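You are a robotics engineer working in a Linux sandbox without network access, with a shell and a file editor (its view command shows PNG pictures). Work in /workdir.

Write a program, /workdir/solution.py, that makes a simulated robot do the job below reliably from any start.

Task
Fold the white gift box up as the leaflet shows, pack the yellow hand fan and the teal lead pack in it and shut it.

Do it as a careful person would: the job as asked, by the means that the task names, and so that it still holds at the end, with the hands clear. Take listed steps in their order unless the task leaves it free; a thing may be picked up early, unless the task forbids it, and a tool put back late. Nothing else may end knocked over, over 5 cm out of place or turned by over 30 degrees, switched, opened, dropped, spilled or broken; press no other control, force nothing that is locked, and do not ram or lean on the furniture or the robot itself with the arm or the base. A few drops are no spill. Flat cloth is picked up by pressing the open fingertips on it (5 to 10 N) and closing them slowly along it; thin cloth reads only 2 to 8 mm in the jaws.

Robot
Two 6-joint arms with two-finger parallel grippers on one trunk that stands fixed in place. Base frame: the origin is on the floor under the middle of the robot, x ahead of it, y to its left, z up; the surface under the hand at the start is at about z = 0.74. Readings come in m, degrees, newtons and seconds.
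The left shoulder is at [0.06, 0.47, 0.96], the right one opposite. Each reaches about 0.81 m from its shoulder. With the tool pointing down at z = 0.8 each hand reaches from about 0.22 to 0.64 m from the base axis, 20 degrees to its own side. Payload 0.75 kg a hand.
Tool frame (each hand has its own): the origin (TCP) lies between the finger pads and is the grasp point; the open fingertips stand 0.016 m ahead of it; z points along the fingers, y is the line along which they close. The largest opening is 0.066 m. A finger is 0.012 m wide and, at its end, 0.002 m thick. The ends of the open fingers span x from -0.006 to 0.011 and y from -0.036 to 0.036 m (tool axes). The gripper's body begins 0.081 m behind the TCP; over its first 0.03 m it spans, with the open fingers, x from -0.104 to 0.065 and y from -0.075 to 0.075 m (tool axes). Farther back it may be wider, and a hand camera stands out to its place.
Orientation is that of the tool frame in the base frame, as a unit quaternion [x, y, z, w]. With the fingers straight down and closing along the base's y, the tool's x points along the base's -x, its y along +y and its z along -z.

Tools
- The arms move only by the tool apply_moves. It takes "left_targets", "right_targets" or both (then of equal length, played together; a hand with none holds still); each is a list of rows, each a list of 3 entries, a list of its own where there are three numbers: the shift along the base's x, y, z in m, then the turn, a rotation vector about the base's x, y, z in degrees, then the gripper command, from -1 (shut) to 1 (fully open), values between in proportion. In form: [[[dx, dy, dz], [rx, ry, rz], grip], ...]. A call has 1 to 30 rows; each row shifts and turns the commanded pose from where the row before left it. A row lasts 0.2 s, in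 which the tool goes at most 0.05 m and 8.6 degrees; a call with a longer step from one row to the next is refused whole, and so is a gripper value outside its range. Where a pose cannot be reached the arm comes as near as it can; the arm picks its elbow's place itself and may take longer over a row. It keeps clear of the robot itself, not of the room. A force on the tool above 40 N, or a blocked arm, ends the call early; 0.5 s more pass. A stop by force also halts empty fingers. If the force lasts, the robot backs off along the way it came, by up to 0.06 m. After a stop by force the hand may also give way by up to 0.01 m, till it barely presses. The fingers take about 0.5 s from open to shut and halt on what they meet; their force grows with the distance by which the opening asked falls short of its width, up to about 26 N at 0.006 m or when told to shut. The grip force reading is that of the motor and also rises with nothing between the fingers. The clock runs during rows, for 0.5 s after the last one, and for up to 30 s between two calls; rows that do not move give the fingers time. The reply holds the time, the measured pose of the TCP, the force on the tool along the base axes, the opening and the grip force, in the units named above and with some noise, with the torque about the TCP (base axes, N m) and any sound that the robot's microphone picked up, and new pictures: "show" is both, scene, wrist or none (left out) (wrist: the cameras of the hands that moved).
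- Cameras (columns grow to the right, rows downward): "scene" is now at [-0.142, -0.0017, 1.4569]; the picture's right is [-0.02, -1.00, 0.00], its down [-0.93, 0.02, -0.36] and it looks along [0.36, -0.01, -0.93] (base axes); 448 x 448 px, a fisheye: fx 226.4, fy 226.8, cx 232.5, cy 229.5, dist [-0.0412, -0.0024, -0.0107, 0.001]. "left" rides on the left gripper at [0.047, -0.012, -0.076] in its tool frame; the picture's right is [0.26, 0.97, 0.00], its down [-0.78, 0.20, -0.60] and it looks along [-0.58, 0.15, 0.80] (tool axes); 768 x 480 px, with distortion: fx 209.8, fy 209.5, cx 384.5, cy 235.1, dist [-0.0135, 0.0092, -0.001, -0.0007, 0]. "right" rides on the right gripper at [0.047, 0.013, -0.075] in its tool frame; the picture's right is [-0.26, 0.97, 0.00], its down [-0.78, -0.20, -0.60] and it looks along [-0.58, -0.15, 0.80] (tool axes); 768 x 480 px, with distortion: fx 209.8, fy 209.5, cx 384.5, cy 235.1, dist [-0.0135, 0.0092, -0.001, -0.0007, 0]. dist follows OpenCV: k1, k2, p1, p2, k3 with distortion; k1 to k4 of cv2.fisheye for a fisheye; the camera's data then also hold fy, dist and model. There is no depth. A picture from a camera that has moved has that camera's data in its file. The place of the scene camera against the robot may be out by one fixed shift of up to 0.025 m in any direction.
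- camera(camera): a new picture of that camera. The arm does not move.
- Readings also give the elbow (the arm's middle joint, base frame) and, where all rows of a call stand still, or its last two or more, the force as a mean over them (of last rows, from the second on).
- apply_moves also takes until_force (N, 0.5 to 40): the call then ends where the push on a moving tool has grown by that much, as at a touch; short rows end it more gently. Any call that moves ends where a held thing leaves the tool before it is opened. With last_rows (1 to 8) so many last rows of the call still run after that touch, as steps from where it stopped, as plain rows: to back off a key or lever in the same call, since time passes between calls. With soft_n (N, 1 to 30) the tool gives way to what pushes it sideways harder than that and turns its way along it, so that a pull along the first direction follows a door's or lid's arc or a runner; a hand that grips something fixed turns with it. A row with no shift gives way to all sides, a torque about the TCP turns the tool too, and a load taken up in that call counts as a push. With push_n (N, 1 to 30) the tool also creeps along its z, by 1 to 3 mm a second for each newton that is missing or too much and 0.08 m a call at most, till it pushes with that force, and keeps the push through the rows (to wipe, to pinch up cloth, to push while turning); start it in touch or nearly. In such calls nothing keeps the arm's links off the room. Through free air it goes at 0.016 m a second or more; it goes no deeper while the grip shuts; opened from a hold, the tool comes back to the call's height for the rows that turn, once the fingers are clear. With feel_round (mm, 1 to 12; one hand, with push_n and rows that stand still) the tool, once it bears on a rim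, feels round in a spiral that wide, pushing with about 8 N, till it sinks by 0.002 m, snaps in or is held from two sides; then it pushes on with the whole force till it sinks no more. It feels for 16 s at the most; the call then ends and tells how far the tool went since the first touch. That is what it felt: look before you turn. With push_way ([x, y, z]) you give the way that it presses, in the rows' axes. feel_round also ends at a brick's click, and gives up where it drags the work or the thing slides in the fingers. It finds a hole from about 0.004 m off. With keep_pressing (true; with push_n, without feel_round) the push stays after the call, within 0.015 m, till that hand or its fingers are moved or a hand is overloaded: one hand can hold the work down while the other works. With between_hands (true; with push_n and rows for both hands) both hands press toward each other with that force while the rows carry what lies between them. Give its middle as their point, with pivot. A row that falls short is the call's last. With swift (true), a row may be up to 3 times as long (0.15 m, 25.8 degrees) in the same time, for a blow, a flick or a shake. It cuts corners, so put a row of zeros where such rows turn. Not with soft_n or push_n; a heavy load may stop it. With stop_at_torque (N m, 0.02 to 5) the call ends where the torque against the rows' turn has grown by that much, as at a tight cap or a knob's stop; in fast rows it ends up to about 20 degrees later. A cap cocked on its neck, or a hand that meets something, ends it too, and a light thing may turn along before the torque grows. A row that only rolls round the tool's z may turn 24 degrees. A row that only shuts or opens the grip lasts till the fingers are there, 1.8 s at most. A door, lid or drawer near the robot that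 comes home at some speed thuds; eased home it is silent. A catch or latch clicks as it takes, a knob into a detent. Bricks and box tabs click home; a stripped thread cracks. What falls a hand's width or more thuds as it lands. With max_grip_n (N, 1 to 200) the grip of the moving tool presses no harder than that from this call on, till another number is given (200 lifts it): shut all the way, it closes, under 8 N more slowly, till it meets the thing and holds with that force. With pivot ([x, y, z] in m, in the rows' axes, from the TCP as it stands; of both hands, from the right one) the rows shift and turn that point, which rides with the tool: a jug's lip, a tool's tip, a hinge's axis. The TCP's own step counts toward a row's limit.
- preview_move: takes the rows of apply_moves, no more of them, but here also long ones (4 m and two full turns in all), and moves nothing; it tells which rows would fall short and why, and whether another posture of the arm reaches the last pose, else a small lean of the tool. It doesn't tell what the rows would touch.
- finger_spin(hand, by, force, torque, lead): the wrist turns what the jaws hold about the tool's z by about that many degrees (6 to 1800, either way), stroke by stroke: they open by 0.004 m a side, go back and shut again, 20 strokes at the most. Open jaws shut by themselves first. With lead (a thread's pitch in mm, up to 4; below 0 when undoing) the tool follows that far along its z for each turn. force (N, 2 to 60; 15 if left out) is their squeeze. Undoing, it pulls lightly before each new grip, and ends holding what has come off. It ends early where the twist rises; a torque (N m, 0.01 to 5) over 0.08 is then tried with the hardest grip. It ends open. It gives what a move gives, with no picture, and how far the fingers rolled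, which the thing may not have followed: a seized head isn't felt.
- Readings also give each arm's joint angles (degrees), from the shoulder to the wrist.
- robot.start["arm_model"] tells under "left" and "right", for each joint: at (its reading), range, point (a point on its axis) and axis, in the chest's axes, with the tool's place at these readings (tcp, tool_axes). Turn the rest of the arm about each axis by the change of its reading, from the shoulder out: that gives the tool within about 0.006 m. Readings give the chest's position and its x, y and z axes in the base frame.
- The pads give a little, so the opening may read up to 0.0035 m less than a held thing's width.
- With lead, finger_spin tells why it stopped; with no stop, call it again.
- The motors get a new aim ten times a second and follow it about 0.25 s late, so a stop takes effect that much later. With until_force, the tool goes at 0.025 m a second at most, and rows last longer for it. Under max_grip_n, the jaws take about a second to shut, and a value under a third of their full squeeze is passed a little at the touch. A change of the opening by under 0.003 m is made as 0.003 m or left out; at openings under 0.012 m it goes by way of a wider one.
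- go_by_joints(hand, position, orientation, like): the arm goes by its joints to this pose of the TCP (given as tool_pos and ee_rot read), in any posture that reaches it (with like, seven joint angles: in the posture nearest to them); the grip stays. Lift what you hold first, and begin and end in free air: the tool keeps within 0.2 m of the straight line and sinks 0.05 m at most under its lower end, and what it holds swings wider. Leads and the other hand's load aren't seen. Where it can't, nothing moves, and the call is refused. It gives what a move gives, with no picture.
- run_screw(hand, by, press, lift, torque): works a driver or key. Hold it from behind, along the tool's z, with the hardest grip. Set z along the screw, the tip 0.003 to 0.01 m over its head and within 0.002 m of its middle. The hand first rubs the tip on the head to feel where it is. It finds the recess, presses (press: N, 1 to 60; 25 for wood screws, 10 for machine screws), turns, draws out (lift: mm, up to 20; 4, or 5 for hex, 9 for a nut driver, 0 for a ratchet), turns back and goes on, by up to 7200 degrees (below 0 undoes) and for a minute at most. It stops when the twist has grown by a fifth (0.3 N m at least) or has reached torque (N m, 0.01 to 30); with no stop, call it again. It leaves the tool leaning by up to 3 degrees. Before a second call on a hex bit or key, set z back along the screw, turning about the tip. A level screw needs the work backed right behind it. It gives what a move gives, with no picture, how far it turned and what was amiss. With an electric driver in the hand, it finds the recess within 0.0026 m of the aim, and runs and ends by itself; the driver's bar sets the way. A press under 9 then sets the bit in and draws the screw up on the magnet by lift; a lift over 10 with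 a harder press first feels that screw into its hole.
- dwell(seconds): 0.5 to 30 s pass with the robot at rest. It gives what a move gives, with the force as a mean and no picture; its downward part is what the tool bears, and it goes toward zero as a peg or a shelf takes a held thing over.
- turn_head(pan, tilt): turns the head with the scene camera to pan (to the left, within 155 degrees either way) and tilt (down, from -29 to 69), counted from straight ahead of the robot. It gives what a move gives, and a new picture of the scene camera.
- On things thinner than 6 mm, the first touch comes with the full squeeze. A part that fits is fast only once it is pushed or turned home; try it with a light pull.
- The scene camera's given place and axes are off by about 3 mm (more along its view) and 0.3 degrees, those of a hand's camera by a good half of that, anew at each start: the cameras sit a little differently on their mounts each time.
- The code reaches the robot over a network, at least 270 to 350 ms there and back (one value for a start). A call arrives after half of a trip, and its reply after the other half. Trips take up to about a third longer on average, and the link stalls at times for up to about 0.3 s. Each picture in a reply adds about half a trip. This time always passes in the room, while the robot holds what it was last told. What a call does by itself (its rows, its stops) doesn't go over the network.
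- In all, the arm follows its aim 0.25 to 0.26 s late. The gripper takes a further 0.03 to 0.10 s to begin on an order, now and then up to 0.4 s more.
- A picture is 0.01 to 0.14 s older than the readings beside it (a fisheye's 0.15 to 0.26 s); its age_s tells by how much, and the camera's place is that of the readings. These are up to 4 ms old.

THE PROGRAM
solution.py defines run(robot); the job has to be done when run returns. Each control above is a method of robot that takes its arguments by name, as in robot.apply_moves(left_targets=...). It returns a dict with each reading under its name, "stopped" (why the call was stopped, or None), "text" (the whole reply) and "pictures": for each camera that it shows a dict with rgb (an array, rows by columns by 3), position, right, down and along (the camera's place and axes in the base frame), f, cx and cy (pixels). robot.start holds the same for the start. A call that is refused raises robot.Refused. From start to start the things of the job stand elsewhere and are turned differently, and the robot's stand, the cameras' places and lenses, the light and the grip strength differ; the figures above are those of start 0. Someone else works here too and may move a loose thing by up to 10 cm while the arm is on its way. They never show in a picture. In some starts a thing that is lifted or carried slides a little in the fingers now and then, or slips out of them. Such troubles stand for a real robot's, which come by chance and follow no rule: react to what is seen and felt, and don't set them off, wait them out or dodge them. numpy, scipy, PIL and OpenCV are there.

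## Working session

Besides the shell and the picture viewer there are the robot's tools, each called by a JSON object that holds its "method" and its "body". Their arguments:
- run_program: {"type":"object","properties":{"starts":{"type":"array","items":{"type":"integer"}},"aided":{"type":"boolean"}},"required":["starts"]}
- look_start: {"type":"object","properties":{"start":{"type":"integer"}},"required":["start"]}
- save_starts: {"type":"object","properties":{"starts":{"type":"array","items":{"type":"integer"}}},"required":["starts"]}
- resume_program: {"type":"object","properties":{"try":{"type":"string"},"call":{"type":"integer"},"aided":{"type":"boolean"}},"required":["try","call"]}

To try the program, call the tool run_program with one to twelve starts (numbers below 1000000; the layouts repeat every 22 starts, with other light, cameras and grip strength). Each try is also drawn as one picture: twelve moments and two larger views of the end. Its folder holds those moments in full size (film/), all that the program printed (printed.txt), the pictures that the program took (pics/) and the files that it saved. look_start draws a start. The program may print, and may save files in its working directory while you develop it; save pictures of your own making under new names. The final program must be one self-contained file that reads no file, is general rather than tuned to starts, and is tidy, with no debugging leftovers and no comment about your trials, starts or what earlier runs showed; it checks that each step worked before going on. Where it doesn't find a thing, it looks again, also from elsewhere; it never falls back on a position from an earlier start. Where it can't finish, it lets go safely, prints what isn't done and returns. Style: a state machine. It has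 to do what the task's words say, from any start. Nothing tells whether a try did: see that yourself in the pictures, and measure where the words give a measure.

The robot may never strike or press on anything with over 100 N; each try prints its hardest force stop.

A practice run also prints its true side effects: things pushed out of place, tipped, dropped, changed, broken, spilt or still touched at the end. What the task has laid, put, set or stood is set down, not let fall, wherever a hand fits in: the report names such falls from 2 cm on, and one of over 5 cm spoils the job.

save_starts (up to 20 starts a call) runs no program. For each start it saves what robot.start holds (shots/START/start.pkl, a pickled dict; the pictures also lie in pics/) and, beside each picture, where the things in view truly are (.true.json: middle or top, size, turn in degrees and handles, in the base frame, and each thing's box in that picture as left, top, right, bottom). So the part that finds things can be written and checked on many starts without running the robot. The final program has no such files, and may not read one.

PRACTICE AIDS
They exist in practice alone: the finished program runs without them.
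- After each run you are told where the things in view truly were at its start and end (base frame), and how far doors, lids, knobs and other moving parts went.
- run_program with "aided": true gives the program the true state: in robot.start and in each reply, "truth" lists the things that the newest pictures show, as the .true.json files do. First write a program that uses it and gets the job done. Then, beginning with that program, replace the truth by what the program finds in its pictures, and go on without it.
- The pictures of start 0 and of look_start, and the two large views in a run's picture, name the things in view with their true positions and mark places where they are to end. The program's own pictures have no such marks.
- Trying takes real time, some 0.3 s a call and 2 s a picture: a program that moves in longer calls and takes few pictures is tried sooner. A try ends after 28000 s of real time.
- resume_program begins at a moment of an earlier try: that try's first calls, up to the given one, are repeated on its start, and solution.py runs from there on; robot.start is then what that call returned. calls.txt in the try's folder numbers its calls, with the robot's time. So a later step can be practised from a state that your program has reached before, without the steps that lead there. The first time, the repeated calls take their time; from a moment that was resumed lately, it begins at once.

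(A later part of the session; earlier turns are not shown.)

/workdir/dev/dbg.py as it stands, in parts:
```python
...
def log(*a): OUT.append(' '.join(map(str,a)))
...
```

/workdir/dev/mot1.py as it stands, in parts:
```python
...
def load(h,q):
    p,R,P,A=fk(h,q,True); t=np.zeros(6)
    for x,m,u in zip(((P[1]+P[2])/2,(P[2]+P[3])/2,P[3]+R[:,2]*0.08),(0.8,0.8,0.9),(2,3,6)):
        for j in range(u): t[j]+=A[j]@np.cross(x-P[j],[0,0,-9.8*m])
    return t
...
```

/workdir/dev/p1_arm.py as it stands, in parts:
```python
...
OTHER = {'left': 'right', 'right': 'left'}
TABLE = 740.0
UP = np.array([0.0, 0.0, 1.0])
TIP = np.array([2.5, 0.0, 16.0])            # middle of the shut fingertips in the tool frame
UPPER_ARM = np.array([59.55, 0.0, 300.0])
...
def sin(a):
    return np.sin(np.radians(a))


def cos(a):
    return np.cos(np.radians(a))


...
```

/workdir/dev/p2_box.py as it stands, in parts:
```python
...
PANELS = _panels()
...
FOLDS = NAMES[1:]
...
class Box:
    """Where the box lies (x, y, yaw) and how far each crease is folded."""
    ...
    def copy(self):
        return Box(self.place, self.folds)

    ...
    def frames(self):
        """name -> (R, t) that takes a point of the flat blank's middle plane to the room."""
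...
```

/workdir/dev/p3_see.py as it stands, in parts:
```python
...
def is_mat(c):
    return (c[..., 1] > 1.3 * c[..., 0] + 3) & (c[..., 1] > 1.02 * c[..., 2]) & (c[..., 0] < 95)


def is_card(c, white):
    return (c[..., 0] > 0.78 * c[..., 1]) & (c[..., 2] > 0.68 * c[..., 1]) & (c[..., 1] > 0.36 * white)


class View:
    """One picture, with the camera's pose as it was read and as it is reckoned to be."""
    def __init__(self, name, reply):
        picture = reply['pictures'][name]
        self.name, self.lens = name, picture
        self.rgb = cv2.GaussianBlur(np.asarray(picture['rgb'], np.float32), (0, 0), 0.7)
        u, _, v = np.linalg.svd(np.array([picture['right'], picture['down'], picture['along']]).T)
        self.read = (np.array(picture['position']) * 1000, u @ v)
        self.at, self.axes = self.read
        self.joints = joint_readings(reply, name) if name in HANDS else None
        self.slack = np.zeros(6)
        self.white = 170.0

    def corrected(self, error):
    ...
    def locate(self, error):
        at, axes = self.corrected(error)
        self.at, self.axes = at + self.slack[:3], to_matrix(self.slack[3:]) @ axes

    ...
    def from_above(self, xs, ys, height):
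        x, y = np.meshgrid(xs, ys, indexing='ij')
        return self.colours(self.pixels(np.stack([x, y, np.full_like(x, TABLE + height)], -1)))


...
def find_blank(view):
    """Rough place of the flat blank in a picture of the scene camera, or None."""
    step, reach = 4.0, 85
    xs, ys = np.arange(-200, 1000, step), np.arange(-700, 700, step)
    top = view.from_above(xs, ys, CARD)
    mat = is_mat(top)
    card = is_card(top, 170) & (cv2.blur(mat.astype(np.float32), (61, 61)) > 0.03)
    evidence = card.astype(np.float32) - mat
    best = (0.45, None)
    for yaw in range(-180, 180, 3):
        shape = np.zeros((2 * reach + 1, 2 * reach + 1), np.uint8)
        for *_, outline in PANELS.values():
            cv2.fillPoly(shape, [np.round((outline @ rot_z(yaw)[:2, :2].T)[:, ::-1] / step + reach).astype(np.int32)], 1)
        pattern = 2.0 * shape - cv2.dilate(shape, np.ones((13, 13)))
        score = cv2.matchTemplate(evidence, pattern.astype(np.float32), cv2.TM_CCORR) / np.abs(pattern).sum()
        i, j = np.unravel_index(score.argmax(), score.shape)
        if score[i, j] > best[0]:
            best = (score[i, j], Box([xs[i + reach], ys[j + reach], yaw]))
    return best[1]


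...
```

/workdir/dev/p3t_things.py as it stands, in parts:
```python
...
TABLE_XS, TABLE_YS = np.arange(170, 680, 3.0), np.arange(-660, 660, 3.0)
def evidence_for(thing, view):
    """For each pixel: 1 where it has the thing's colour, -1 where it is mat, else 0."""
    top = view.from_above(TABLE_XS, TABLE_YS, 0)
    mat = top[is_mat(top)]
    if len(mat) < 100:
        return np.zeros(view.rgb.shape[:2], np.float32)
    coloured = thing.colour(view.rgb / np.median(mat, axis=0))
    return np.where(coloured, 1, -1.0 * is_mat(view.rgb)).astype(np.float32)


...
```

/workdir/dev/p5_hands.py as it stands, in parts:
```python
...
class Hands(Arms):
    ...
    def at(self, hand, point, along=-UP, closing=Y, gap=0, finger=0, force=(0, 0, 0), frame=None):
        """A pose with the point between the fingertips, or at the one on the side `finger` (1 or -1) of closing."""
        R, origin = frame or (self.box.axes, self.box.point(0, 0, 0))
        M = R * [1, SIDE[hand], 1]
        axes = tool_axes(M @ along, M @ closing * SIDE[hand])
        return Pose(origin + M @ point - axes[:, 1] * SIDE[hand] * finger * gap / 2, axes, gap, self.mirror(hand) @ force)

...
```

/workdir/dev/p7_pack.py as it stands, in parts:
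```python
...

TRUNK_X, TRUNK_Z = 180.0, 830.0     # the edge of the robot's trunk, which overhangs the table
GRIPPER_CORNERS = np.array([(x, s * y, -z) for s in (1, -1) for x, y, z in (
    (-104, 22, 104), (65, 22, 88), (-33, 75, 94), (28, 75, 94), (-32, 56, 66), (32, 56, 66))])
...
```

```bash
cd /workdir && python3 - <<'E'
import pickle,glob,numpy as np,re
L=pickle.load(open('runs/072_start31/log.pkl','rb'))
for l in L[-4:]:
    r=l['r']; print(l['n'],l['tag'],r['time_s'],r['left_tool_pos'],r['left_width'],r['left_grip_force'],l['tt']['yellow hand fan'],[x for x in r['text'].split('\n') if 'heard' in x])
for s,n in(('27','yellow hand fan'),('32','teal lead pack'),('36','yellow hand fan')):
    L=pickle.load(open(f'runs/075_start{s}/log.pkl','rb')); last=None; print(s)
    for l in L:
        t=l['tt'].get(n)
        if t and (last is None or np.linalg.norm(np.array(t['centre'])-last)>.008):
            last=np.array(t['centre']); print('  ',l['n'],l['tag'],l['r']['time_s'],t['centre'],t['yaw'],t.get('tilt'))
E
grep -h "seen" runs/075_start{27,32,36}/dbg.txt | cut -c1-70
```

```text
23 bear<park 47.2 [0.4475, 0.2498, 0.7859] 0.0333 25.2 {'name': 'yellow hand fan', 'centre': [0.45, 0.246, 0.791], 'size': [0.188, 0.06, 0.067], 'yaw': -67.0, 'tilt': 0, 'foot_top_z': [0.757, 0.825]} []
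24 bear<park 50.1 [0.4332, 0.3807, 0.7936] 0.0 19.6 {'name': 'yellow hand fan', 'centre': [0.451, 0.381, 0.774], 'size': [0.188, 0.06, 0.067], 'yaw': -17.0, 'tilt': 1, 'foot_top_z': [0.739, 0.809]} []
25 jump<recover 51.1 [0.4332, 0.3807, 0.7936] 0.0 19.6 {'name': 'yellow hand fan', 'centre': [0.45, 0.381, 0.775], 'size': [0.188, 0.06, 0.067], 'yaw': -17.0, 'tilt': 2, 'foot_top_z': [0.737, 0.813]} []
26 jump<recover 52.1 [0.4332, 0.3807, 0.7937] 0.0 19.6 {'name': 'yellow hand fan', 'centre': [0.45, 0.381, 0.775], 'size': [0.188, 0.06, 0.067], 'yaw': -17.0, 'tilt': 3, 'foot_top_z': [0.737, 0.813]} []
27
   1 jump<survey 1.7 [0.553, 0.484, 0.774] 107.0 0
   26 bear<park 58.4 [0.553, 0.485, 0.788] 108.0 0
   27 bear<park 61.7 [0.412, 0.455, 0.787] -180.0 1
   29 bear<park 64.8 [0.411, 0.454, 0.775] 180.0 1
   241 bear<pack 576.5 [0.408, 0.455, 0.785] -180.0 1
   242 travel<pack 581.0 [0.37, -0.014, 0.876] 94.0 12
   244 bear<pack 585.2 [0.371, -0.015, 0.794] 94.0 11
   245 bear<pack 587.1 [0.371, -0.015, 0.786] 94.0 11
   251 fold_wings<stage 608.2 [0.369, -0.005, 0.786] 91.0 11
   283 tuck_flap<stage 674.5 [0.361, -0.004, 0.786] 93.0 11
32
   1 jump<survey 1.9 [0.363, -0.354, 0.751] -33.0 0
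   11 settle<travel 26.5 [0.422, -0.305, 0.751] -39.0 0
   17 bear<park 35.9 [0.421, -0.308, 0.767] -39.0 0
   18 bear<park 38.1 [0.419, -0.376, 0.767] 0.0 0
   19 bear<park 39.8 [0.42, -0.377, 0.754] 0.0 0
   233 bear<pack 535.6 [0.417, -0.381, 0.765] 0.0 1
   234 travel<pack 540.0 [0.392, 0.056, 0.855] 0.0 14
   236 bear<pack 544.1 [0.389, 0.056, 0.765] 0.0 14
   237 bear<pack 546.0 [0.389, 0.055, 0.755] 0.0 14
   257 fold_wings<stage 597.9 [0.381, 0.052, 0.754] -1.0 1
36
   1 jump<survey 1.6 [0.25, 0.371, 0.774] 147.0 0
   14 bear<park 30.6 [0.25, 0.375, 0.79] 146.0 4
   15 bear<park 33.9 [0.41, 0.458, 0.79] 179.0 3
   17 bear<park 36.9 [0.411, 0.456, 0.775] 180.0 3
   221 travel<take 521.1 [0.409, 0.467, 0.774] -180.0 5
   222 take<pack 521.1 [0.406, 0.503, 0.774] -166.0 3
   223 travel<take 525.0 [0.403, 0.518, 0.774] -163.0 1
   227 bear<pack 531.9 [0.403, 0.518, 0.787] -163.0 1
   228 travel<pack 537.2 [0.387, 0.007, 0.876] 90.0 11
   230 bear<pack 541.3 [0.387, 0.006, 0.793] 90.0 11
   237 fold_wings<stage 563.5 [0.375, -0.007, 0.786] 91.0 11
  . seen lead pack [ 517.4 -273.6   74.8] 3.592957273194902 -0.5999999
  . seen hand fan [560.9 482.2 105.8] 55.49568680985966 58.33999999999
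  . seen hand fan [558.7 484.8 107.3] 3.381782466786879 1.500000000000
  . seen lead pack [ 421.8 -375.2  179.6] 1.7967970664308328 -0.400000
  . seen hand fan [419.  455.6 179.9] 1.2051673067211892 -0.1000000000
  . seen lead pack [ 422.9 -303.8  323.1] 75.03313263089426 -4.5599999
  . seen lead pack [ 422.1 -303.8  321.1] 0.8926200570235278 -2.0
  . seen hand fan [338.9 396.1 154. ] 4.25262155028292 -0.460000000000
  . seen lead pack [ 420.8 -375.4  180. ] 0.9072144772748296 -2.842170
  . seen hand fan [418.4 454.9 180.2] 1.6339674401493736 0.15999999999
  . seen hand fan [256.5 367.3 146.4] 2.444807703893363 -0.40000000000
  . seen lead pack [ 375.6 -388.   168.4] 1.0995984746104341 -0.259999
  . seen hand fan [408.7 501.3 193.5] 47.66325245620049 13.5
  . seen hand fan [406.7 519.8 197.6] 18.599170149013123 4.09999999999
```

```bash
cd /workdir
cat >> dev/p3_see.py <<'E'
class Outlines:
    """What is card and what is mat, as each camera sees it on the table's plane; compared with the shadows that a box would cast there."""

    STEP = 3.0
    XS, YS = np.arange(150, 590, STEP), np.arange(-480, 480, STEP)

    def __init__(self, views):
        self.views = views
        tops = [view.from_above(self.XS, self.YS, 0) for view in views]
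        self.evidence = [is_card(top, view.white).astype(np.int8) - is_mat(top) for top, view in zip(tops, views)]

    def shadows(self, box):
        corners = [PANELS[name][3] @ R[:, :2].T + t for name, (R, t) in box.frames().items()]
        points, ends = np.vstack(corners), np.cumsum([len(c) for c in corners])
        for view in self.views:
            cast = view.at + (points - view.at) * (view.at[2] - TABLE) / np.maximum(view.at[2] - points[:, 2:], 20)
            cells = np.round((cast[:, 1::-1] - [self.YS[0], self.XS[0]]) * 16 / self.STEP).astype(np.int32)
            shadow = np.zeros((len(self.XS), len(self.YS)), np.uint8)
            for panel in np.split(cells, ends[:-1]):
                cv2.fillConvexPoly(shadow, panel, 1, shift=4)
            yield shadow

    def score(self, box):
        return sum(int(evidence[shadow > 0].sum()) for evidence, shadow in zip(self.evidence, self.shadows(box)))

    def misfit(self, box):
        """The area (square cm) of mat well within the shadows, and of card well outside them."""
        rim = np.ones((5, 5), np.uint8)
        wrong = sum((evidence[cv2.erode(shadow, rim) > 0] < 0).sum() + (evidence[cv2.dilate(shadow, rim) == 0] > 0).sum()
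                    for evidence, shadow in zip(self.evidence, self.shadows(box)))
        return wrong * self.STEP ** 2 / 100

    def search(self, box, place_doubt, fold_doubt):
        """The box whose shadows fit best, by drawing ever closer round the best of many guesses."""
        def guess(values):
            return Box(values[:3], {**box.folds, **dict(zip(fold_doubt, values[3:]))})

        start = np.array([*box.place, *(box.folds[name] for name in fold_doubt)])
        doubt, random = np.array([*place_doubt, *fold_doubt.values()], float), np.random.default_rng(0)
        middle, spread = start, np.diag(doubt ** 2)
        for _ in range(12):
            guesses = [middle, *random.multivariate_normal(middle, spread, 30 + 12 * len(start))]
            best = np.array(sorted(guesses, key=lambda v: self.score(guess(v)) - 12 * np.sum(((v - start) / doubt) ** 2))[-len(guesses) // 6:])
            middle, spread = best.mean(0), 0.6 * np.cov(best.T) + 0.15 * spread + 0.25 * (best - middle).T @ (best - middle) / len(best)
        return guess(middle)


E
cat > dev/t7.py <<'E'
import sys,pickle,glob,time
for f in('p1_arm','p2_box','p3_see','p3t_things'): exec(open(f'/workdir/dev/{f}.py').read())
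np.set_printoptions(precision=0,suppress=True,linewidth=200)
def short(n): return n if ' ' not in n else ''.join(w[0] for w in n.split())
def looks(r):
    L=pickle.load(open(r+'/log.pkl','rb')); G=[]; cur=[]
    for l in L:
        if l['tag'].startswith('look') or l['tag'].startswith('view'): cur.append(l)
        elif cur: G.append(cur); cur=[]
    return G+[cur]*bool(cur)
def views_of(g):
    V=[]
    for l in g:
        for c in l['r']['pictures']: v=View(c,l['r']); v.locate(l['error'][c]); V.append(v)
    return V
if __name__=='__main__':
  rng=np.random.default_rng(1)
  for r in sys.argv[1:]:
    for g in looks('/workdir/runs/'+r):
        l=g[-1]; V=views_of(g); O=Outlines(V); st=pickle.loads(l['state']); b=Box(**st['box'])
        true=Box(np.array(l['tb'][:3])+l['gauge'],{f:l['tf'].get(f,0) for f in FOLDS})
        b2=b.copy(); a=rng.uniform(0,6.28); b2.place+=[80*np.cos(a),80*np.sin(a),rng.uniform(-20,20)]
        t=time.time(); f=O.search(b2,(60,60,20),{}); dt=time.time()-t
        print(r[-2:],l['n'],l['tag'][:16],''.join(v.name[0] for v in V),'misfit belief %.0f true %.0f shifted %.0f'%(O.misfit(b),O.misfit(true),O.misfit(b2)),'found',f.place-true.place,'%.1fs'%dt)
E
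python3 dev/t7.py 075_start22 075_start27
```

```text
22 48 look<look l misfit belief 11 true 10 shifted 259 found [ 1. -3.  1.] 0.5s
22 85 look<look lr misfit belief 15 true 15 shifted 595 found [-0. -1. -0.] 0.7s
22 106 look<look lr misfit belief 15 true 15 shifted 548 found [-1.  1.  0.] 0.7s
22 118 look<look lr misfit belief 16 true 15 shifted 697 found [-1.  1.  0.] 0.7s
22 130 look<look lr misfit belief 19 true 16 shifted 570 found [0. 1. 0.] 0.7s
22 137 look<look lr misfit belief 19 true 17 shifted 576 found [-0.  1.  0.] 0.8s
22 155 look<look r misfit belief 7 true 7 shifted 254 found [-1.  0.  0.] 0.7s
22 177 look<look lr misfit belief 19 true 19 shifted 588 found [-1. -1.  1.] 0.7s
22 208 look<look lr misfit belief 18 true 17 shifted 527 found [-0.  1.  0.] 0.7s
22 246 look<look sl misfit belief 549 true 614 shifted 2054 found [-4. -4.  4.] 0.7s
22 261 look<look slr misfit belief 731 true 730 shifted 1639 found [ 0.  1. -0.] 0.8s
22 286 look<look lrs misfit belief 318 true 318 shifted 1034 found [-0. -2.  1.] 0.8s
27 54 look<look l misfit belief 8 true 8 shifted 78 found [-0. -1. -0.] 0.7s
27 90 look<look lr misfit belief 14 true 14 shifted 570 found [ 1. -1. -1.] 0.7s
27 116 look<look lr misfit belief 13 true 13 shifted 744 found [ 1.  0. -1.] 0.7s
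27 127 look<look lr misfit belief 14 true 13 shifted 506 found [1. 0. 0.] 0.7s
27 138 look<look lr misfit belief 14 true 13 shifted 601 found [1. 1. 0.] 0.7s
27 145 look<look lr misfit belief 13 true 12 shifted 505 found [1. 1. 0.] 0.7s
27 168 look<look r misfit belief 2 true 2 shifted 396 found [ 1.  1. -0.] 0.5s
27 190 look<look lr misfit belief 13 true 13 shifted 399 found [ 1. -0.  0.] 0.7s
27 225 look<look lr misfit belief 12 true 12 shifted 337 found [ 2. -0.  0.] 0.7s
27 255 look<look sl misfit belief 91 true 135 shifted 932 found [-5. -3.  2.] 0.7s
27 270 look<look slr misfit belief 106 true 104 shifted 1259 found [-1. -1. -0.] 0.8s
27 295 look<look lrs misfit belief 5 true 5 shifted 752 found [ 0. -0. -0.] 0.8s
```

```bash
cd /workdir && cat > dev/t8.py <<'E'
exec(open('/workdir/dev/t7.py').read().split("if __name__")[0])
ims=[]
for a in sys.argv[1:]:
    r,n=a.split(':')
    g=next(g for g in looks('/workdir/runs/'+r) if g[-1]['n']==int(n)); l=g[-1]; V=views_of(g); O=Outlines(V)
    true=Box(np.array(l['tb'][:3])+l['gauge'],{f:l['tf'].get(f,0) for f in FOLDS})
    for v,e,s in zip(V,O.evidence,O.shadows(true)):
        top=v.from_above(O.XS,O.YS,0).astype(np.uint8); im=np.zeros(top.shape,np.uint8); im[e>0]=(255,255,255); im[e<0]=(0,110,0); im[(e>0)&(s==0)]=(255,0,0); im[(e<0)&(s>0)]=(255,255,0)
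        ims.append(np.vstack([top[::-1,::-1],im[::-1,::-1]]))
while len(ims)%3: ims.append(ims[0]*0)
cv2.imwrite('/workdir/v.png',np.vstack([np.hstack(ims[i:i+3]) for i in range(0,len(ims),3)])[...,::-1])
E
python3 dev/t8.py 075_start22:261 075_start27:270
```

```text
(no output)
```

View /workdir/v.png

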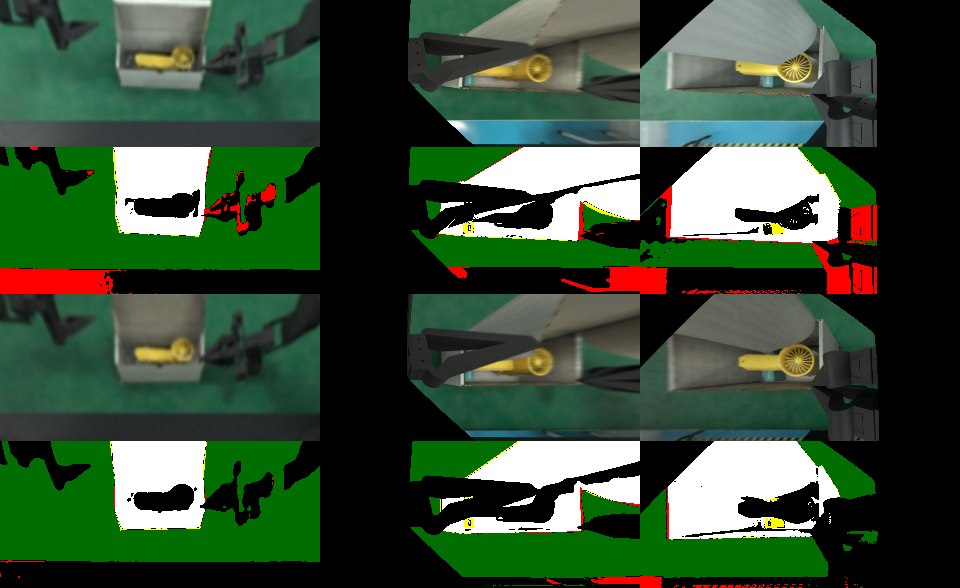

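```bash
cd /workdir && python3 - <<'E'
def sub(f,a,b,n=1):
    s=open(f).read(); assert s.count(a)>=1,(f,a); open(f,'w').write(s.replace(a,b) if n==0 else s.replace(a,b,n))
f='dev/p3_see.py'
sub(f,'''def is_card(c, white):
    return (c[..., 0] > 0.78 * c[..., 1]) & (c[..., 2] > 0.68 * c[..., 1]) & (c[..., 1] > 0.36 * white)''','''def is_card(c, mat):
    """Without colour, and lighter than the robot's own grey, going by how light the mat is."""
    return (c[..., 0] > 0.78 * c[..., 1]) & (c[..., 2] > 0.68 * c[..., 1]) & (c[..., 1] > 0.78 * mat[1])''')
sub(f,'''        self.white = 170.0
''','''        mat = self.rgb[is_mat(self.rgb)]
        self.mat = np.median(mat, axis=0) if len(mat) > 500 else np.array([40.0, 90.0, 65.0])
''')
sub(f,'is_card(top, 170)','is_card(top, view.mat)')
sub(f,'view.white','view.mat',0)
sub('dev/p3t_things.py','''    top = view.from_above(TABLE_XS, TABLE_YS, 0)
    mat = top[is_mat(top)]
    if len(mat) < 100:
        return np.zeros(view.rgb.shape[:2], np.float32)
    coloured = thing.colour(view.rgb / np.median(mat, axis=0))
    return np.where(coloured, 1, -1.0 * is_mat(view.rgb)).astype(np.float32)''','''    return np.where(thing.colour(view.rgb / view.mat), 1, -1.0 * is_mat(view.rgb)).astype(np.float32)''')
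E
cat > dev/t9.py <<'E'
exec(open('/workdir/dev/t7.py').read().split("if __name__")[0])
rng=np.random.default_rng(1); E={}
BE=['left back ear','right back ear']; FE=['left front ear','right front ear']; W=['left wing','right wing']
D=[W,['back','lid']+BE,['front']+FE,['back']+BE+['lid'],['front']+FE,['front']+FE,['back','front'],['lid','left outer']+W,['lid','right outer']+W,['lid'],['lid','flap'],['lid','flap']]
for r in sorted(glob.glob('/workdir/runs/%s_*'%sys.argv[1]))[int(sys.argv[2])::2]:
    for i,(g,d) in enumerate(zip(looks(r),D)):
        l=g[-1]; V=views_of(g); O=Outlines(V); b=Box(**pickle.loads(l['state'])['box'])
        true=Box(np.array(l['tb'][:3])+l['gauge'],{f:l['tf'].get(f,0) for f in FOLDS})
        b2=b.copy(); b2.place+=rng.uniform(-8,8,3)
        for f in d: b2.folds[f]=true.folds[f]+rng.uniform(-30,30)
        f=O.search(b2,(20,20,8),dict.fromkeys(d,25))
        E.setdefault(i,[]).append(np.r_[O.misfit(true),f.place-true.place,[f.folds[k]-true.folds[k] for k in d]])
for i,e in E.items(): e=np.array(e); print(i,list(map(short,D[i])),'mean',e.mean(0),'maxabs',np.abs(e).max(0))
E
(OMP_NUM_THREADS=1 python3 dev/t9.py 075 0 > /tmp/a.txt &  OMP_NUM_THREADS=1 python3 dev/t9.py 075 1 > /tmp/b.txt; wait); cat /tmp/a.txt /tmp/b.txt | sort -n -s | sed 's/\. / /g; s/  */ /g'
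```

```text
0 ['lw', 'rw'] mean [15 1 -0 -0 -3 1.] maxabs [35 3 3 1 20 4.]
0 ['lw', 'rw'] mean [ 7 0 -1 0 2 1.] maxabs [12 3 2 1 3 4.]
1 ['back', 'lid', 'lbe', 'rbe'] mean [11 -0 0 -0 -0 -1 0 -1.] maxabs [15 1 1 1 1 2 5 11.]
1 ['back', 'lid', 'lbe', 'rbe'] mean [12 0 -1 0 -1 1 1 1.] maxabs [17 1 1 1 2 9 7 7.]
2 ['front', 'lfe', 'rfe'] mean [10 -0 0 -0 -0 -3 -1.] maxabs [15 1 2 1 0 7 2.]
2 ['front', 'lfe', 'rfe'] mean [11 0 -0 0 -0 -3 -2.] maxabs [16 1 2 1 1 7 7.]
3 ['back', 'lbe', 'rbe', 'lid'] mean [10 -1 -0 -0 -1 -0 0 -1.] maxabs [14 1 2 1 2 7 2 8.]
3 ['back', 'lbe', 'rbe', 'lid'] mean [11 0 1 0 -1 1 -0 -1.] maxabs [14 1 2 1 2 10 13 5.]
4 ['front', 'lfe', 'rfe'] mean [10 -1 0 -0 5 5 -2.] maxabs [15 2 2 1 30 31 22.]
4 ['front', 'lfe', 'rfe'] mean [10 0 0 0 0 5 -4.] maxabs [13 1 2 1 1 31 25.]
5 ['front', 'lfe', 'rfe'] mean [ 10 -1 0 -0 0 3 -12.] maxabs [15 2 1 1 1 33 31.]
5 ['front', 'lfe', 'rfe'] mean [10 0 0 0 7 8 -7.] maxabs [15 1 1 1 28 23 30.]
6 ['back', 'front'] mean [ 3 -1 1 0 -4 3.] maxabs [ 6 4 3 1 8 26.]
6 ['back', 'front'] mean [ 1 1 0 -0 0 -0.] maxabs [3 3 1 1 2 1.]
7 ['lid', 'lo', 'lw', 'rw'] mean [10 -0 0 -0 -3 6 -5 1.] maxabs [16 1 1 1 7 30 16 11.]
7 ['lid', 'lo', 'lw', 'rw'] mean [10 1 -0 0 1 7 -3 7.] maxabs [13 2 1 1 5 29 14 15.]
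8 ['lid', 'ro', 'lw', 'rw'] mean [ 9 1 -0 0 -7 7 -2 -1.] maxabs [16 2 1 1 11 21 14 18.]
8 ['lid', 'ro', 'lw', 'rw'] mean [10 1 -0 0 -7 4 2 -3.] maxabs [15 2 1 1 8 9 11 17.]
9 ['lid'] mean [231 -2 -1 0 15.] maxabs [329 5 2 2 33.]
9 ['lid'] mean [307 -2 -1 1 17.] maxabs [379 5 2 1 30.]
10 ['lid', 'flap'] mean [273 -3 -0 -0 0 3.] maxabs [369 5 1 1 3 28.]
10 ['lid', 'flap'] mean [203 -2 -1 -0 2 -3.] maxabs [334 3 3 0 4 19.]
11 ['lid', 'flap'] mean [81 -1 -0 0 4 2.] maxabs [152 3 2 1 33 30.]
11 ['lid', 'flap'] mean [56 -1 -1 1 5 -0.] maxabs [116 2 2 1 26 30.]
```

```bash
cd /workdir && cat > dev/t10.py <<'E'
exec(open('/workdir/dev/t7.py').read().split("if __name__")[0])
for r in sorted(glob.glob('/workdir/runs/%s_*'%sys.argv[1])):
    G=looks(r)
    if len(G)<12: continue
    g=G[-1]; l=g[-1]; V=views_of(g); b=Box(**pickle.loads(l['state'])['box']); b.folds.update(lid=91,flap=89)
    O=Outlines(V[:2]); S=[]
    for lid in(91,88,85,82,79,76): c=b.copy(); c.folds.update(lid=lid,flap=178-lid); S.append(O.score(c))
    print(r[-2:],'lid',l['tf']['lid'],[round(Outlines([v]).misfit(b)) for v in V],np.array(S)-S[0],end=' | ')
    for g in G[9:11]: l=g[-1]; true=Box(np.array(l['tb'][:3])+l['gauge'],{f:l['tf'].get(f,0) for f in FOLDS}); print([round(Outlines([v]).misfit(true)) for v in views_of(g)],end='')
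    print()
E
python3 dev/t10.py 075; python3 dev/t8.py 075_start22:286 075_start27:270
```

```text
22 lid 80.1 [5, 6, 136] [0 0 0 0 0 0] | [85, 151][120, 107, 119]
23 lid 91.5 [0, 2, 95] [0 0 0 0 0 3] | [99, 225][107, 7, 110]
24 lid 91.5 [0, 2, 0] [ 0  0  0  0  0 -1] | [5, 92][0, 45, 66]
25 lid 91.4 [0, 7, 0] [0 0 0 0 0 0] | [0, 328][0, 61, 59]
26 lid 91.5 [0, 7, 145] [0 0 0 0 0 0] | [112, 146][142, 41, 185]
27 lid 91.5 [0, 1, 0] [0 0 0 0 0 0] | [0, 128][0, 36, 51]
30 lid 91.5 [3, 17, 0] [0 0 0 0 0 0] | [39, 201][1, 41, 112]
32 lid 91.5 [0, 0, 115] [0 0 0 0 0 0] | [135, 241][125, 51, 158]
34 lid 91.3 [0, 22, 11] [0 0 0 0 0 1] | [97, 232][49, 47, 262]
36 lid 91.4 [16, 1, 113] [0 0 0 0 0 0] | [116, 111][120, 9, 169]
37 lid 91.5 [0, 11, 49] [ 0  0  0  0  0 -1] | [125, 254][88, 45, 114]
```

View /workdir/v.png

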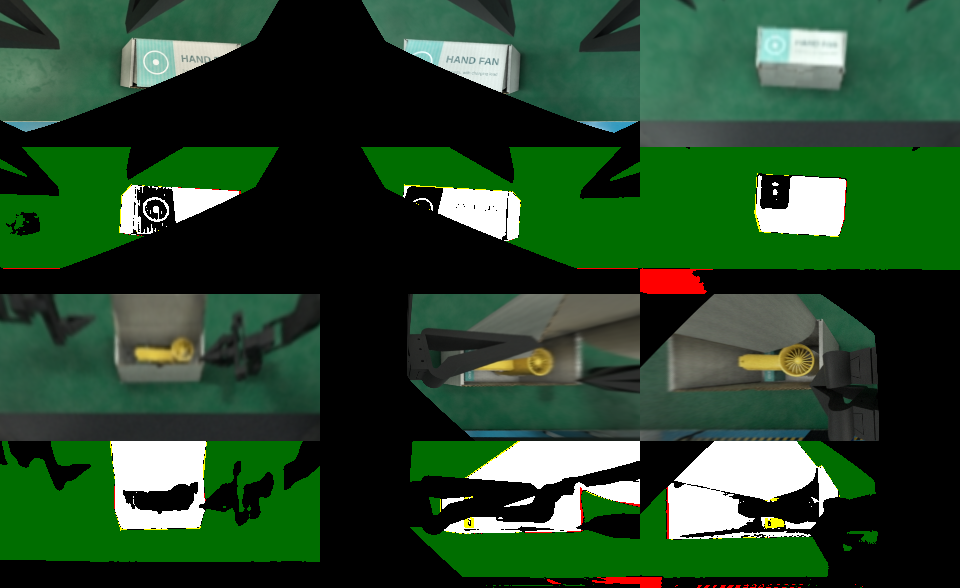

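```bash
cd /workdir && python3 - <<'E'
def sub(f,a,b,n=1):
    s=open(f).read(); assert s.count(a)>=1,(f,a); open(f,'w').write(s.replace(a,b) if n==0 else s.replace(a,b,n))
f='dev/p3_see.py'
sub(f,'np.arange(150, 590, STEP)','np.arange(170, 590, STEP)')
sub(f,'''        self.views = views
        tops = [view.from_above(self.XS, self.YS, 0) for view in views]
        self.evidence = [is_card(top, view.mat).astype(np.int8) - is_mat(top) for top, view in zip(tops, views)]
''','''        self.views, self.evidence = views, []
        for view in views:
            top = view.from_above(self.XS, self.YS, 0)
            clear_of_trunk = (self.XS > 245) | (view.at[0] > TRUNK_X)
            self.evidence.append((is_card(top, view.mat) & clear_of_trunk[:, None]).astype(np.int8) - is_mat(top))
''')
sub('dev/p1_arm.py','TABLE = 740.0\n','TABLE = 740.0\nTRUNK_X, TRUNK_Z = 180.0, 830.0             # the edge of the robot\'s trunk, which overhangs the table\n')
sub('dev/p7_pack.py',"TRUNK_X, TRUNK_Z = 180.0, 830.0     # the edge of the robot's trunk, which overhangs the table\n",'')
E
cat > dev/t9.py <<'E'
exec(open('/workdir/dev/t7.py').read().split("if __name__")[0])
rng=np.random.default_rng(1); E={}
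BE=['left back ear','right back ear']; FE=['left front ear','right front ear']; W=['left wing','right wing']
D=[W,['back','lid']+BE,['front']+FE,['back']+BE,['front']+FE,['front']+FE,['back','front'],['left outer','left top'],['right outer','right top']]
for r in sorted(glob.glob('/workdir/runs/%s_*'%sys.argv[1]))[int(sys.argv[2])::2]:
    prev=dict.fromkeys(FOLDS,0.)
    for i,(g,d) in enumerate(zip(looks(r),D)):
        l=g[-1]; V=views_of(g); O=Outlines(V); b=Box(**pickle.loads(l['state'])['box'])
        true=Box(np.array(l['tb'][:3])+l['gauge'],{f:l['tf'].get(f,0) for f in FOLDS})
        f=O.search(b,(50,50,15),dict.fromkeys(d,45)); gain=O.score(f)-O.score(b)
        b2=b.copy(); b2.place+=rng.uniform(-30,30,3)*[1,1,.3]
        for k in d: b2.folds[k]=prev[k]
        f=O.search(b2,(50,50,15),dict.fromkeys(d,45)); b2.place=b.place
        E.setdefault(i,[]).append(np.r_[gain,O.score(b)-O.score(b2),f.place-true.place,[f.folds[k]-true.folds[k] for k in d]])
        if i!=6: prev=b.folds
for i,e in E.items(): e=np.array(e); print(i,list(map(short,D[i])),'gain',e[:,0],'undone loses',e[:,1].min(),'maxabs',np.abs(e[:,2:]).max(0))
E
(OMP_NUM_THREADS=1 python3 dev/t9.py 075 0 > /tmp/a.txt &  OMP_NUM_THREADS=1 python3 dev/t9.py 075 1 > /tmp/b.txt; wait); cat /tmp/a.txt /tmp/b.txt | sort -n -s | sed 's/\. / /g; s/  */ /g'
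```

```text
0 ['lw', 'rw'] gain [ 69 56 29 63 32 170.] undone loses 48.0 maxabs [ 7 4 3 58 17.]
0 ['lw', 'rw'] gain [47 5 13 58 83 24.] undone loses 85.0 maxabs [ 8 3 1 5 44.]
1 ['back', 'lid', 'lbe', 'rbe'] gain [26 13 24 53 59 42.] undone loses 3833.0 maxabs [ 2 2 1 17 72 23 21.]
1 ['back', 'lid', 'lbe', 'rbe'] gain [23 48 26 34 71 34.] undone loses 3810.0 maxabs [ 1 2 1 25 84 39 29.]
2 ['front', 'lfe', 'rfe'] gain [ 80 110 52 49 68 9.] undone loses 396.0 maxabs [ 2 1 1 179 82 94.]
2 ['front', 'lfe', 'rfe'] gain [106 59 78 104 72 92.] undone loses 431.0 maxabs [ 1 2 1 174 59 104.]
3 ['back', 'lbe', 'rbe'] gain [63 33 62 43 58 29.] undone loses 1043.0 maxabs [ 2 2 1 2 189 204.]
3 ['back', 'lbe', 'rbe'] gain [42 31 37 70 47 48.] undone loses 1112.0 maxabs [ 1 1 1 2 210 214.]
4 ['front', 'lfe', 'rfe'] gain [79 36 24 36 10 -3.] undone loses 144.0 maxabs [ 2 2 1 26 173 176.]
4 ['front', 'lfe', 'rfe'] gain [29 55 63 52 31 19.] undone loses 187.0 maxabs [ 1 2 1 43 184 193.]
5 ['front', 'lfe', 'rfe'] gain [43 41 32 28 30 19.] undone loses 5.0 maxabs [ 1 1 1 0 29 34.]
5 ['front', 'lfe', 'rfe'] gain [33 51 49 66 50 -7.] undone loses 12.0 maxabs [ 1 1 1 0 39 26.]
6 ['back', 'front'] gain [20 16 19 15 25 30.] undone loses 9.0 maxabs [ 5 3 1 9 13.]
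6 ['back', 'front'] gain [ 24 57 24 30 -12 -9.] undone loses 1.0 maxabs [4 1 1 2 1.]
7 ['lo', 'lt'] gain [16 -3 21 13 6 8.] undone loses 987.0 maxabs [ 1 1 1 6 105.]
7 ['lo', 'lt'] gain [21 26 41 25 15 -5.] undone loses 991.0 maxabs [ 2 2 1 201 109.]
8 ['ro', 'rt'] gain [41 20 27 27 44 43.] undone loses 1013.0 maxabs [ 2 2 1 6 100.]
8 ['ro', 'rt'] gain [12 22 18 8 55.] undone loses 1022.0 maxabs [ 2 1 1 6 107.]
```

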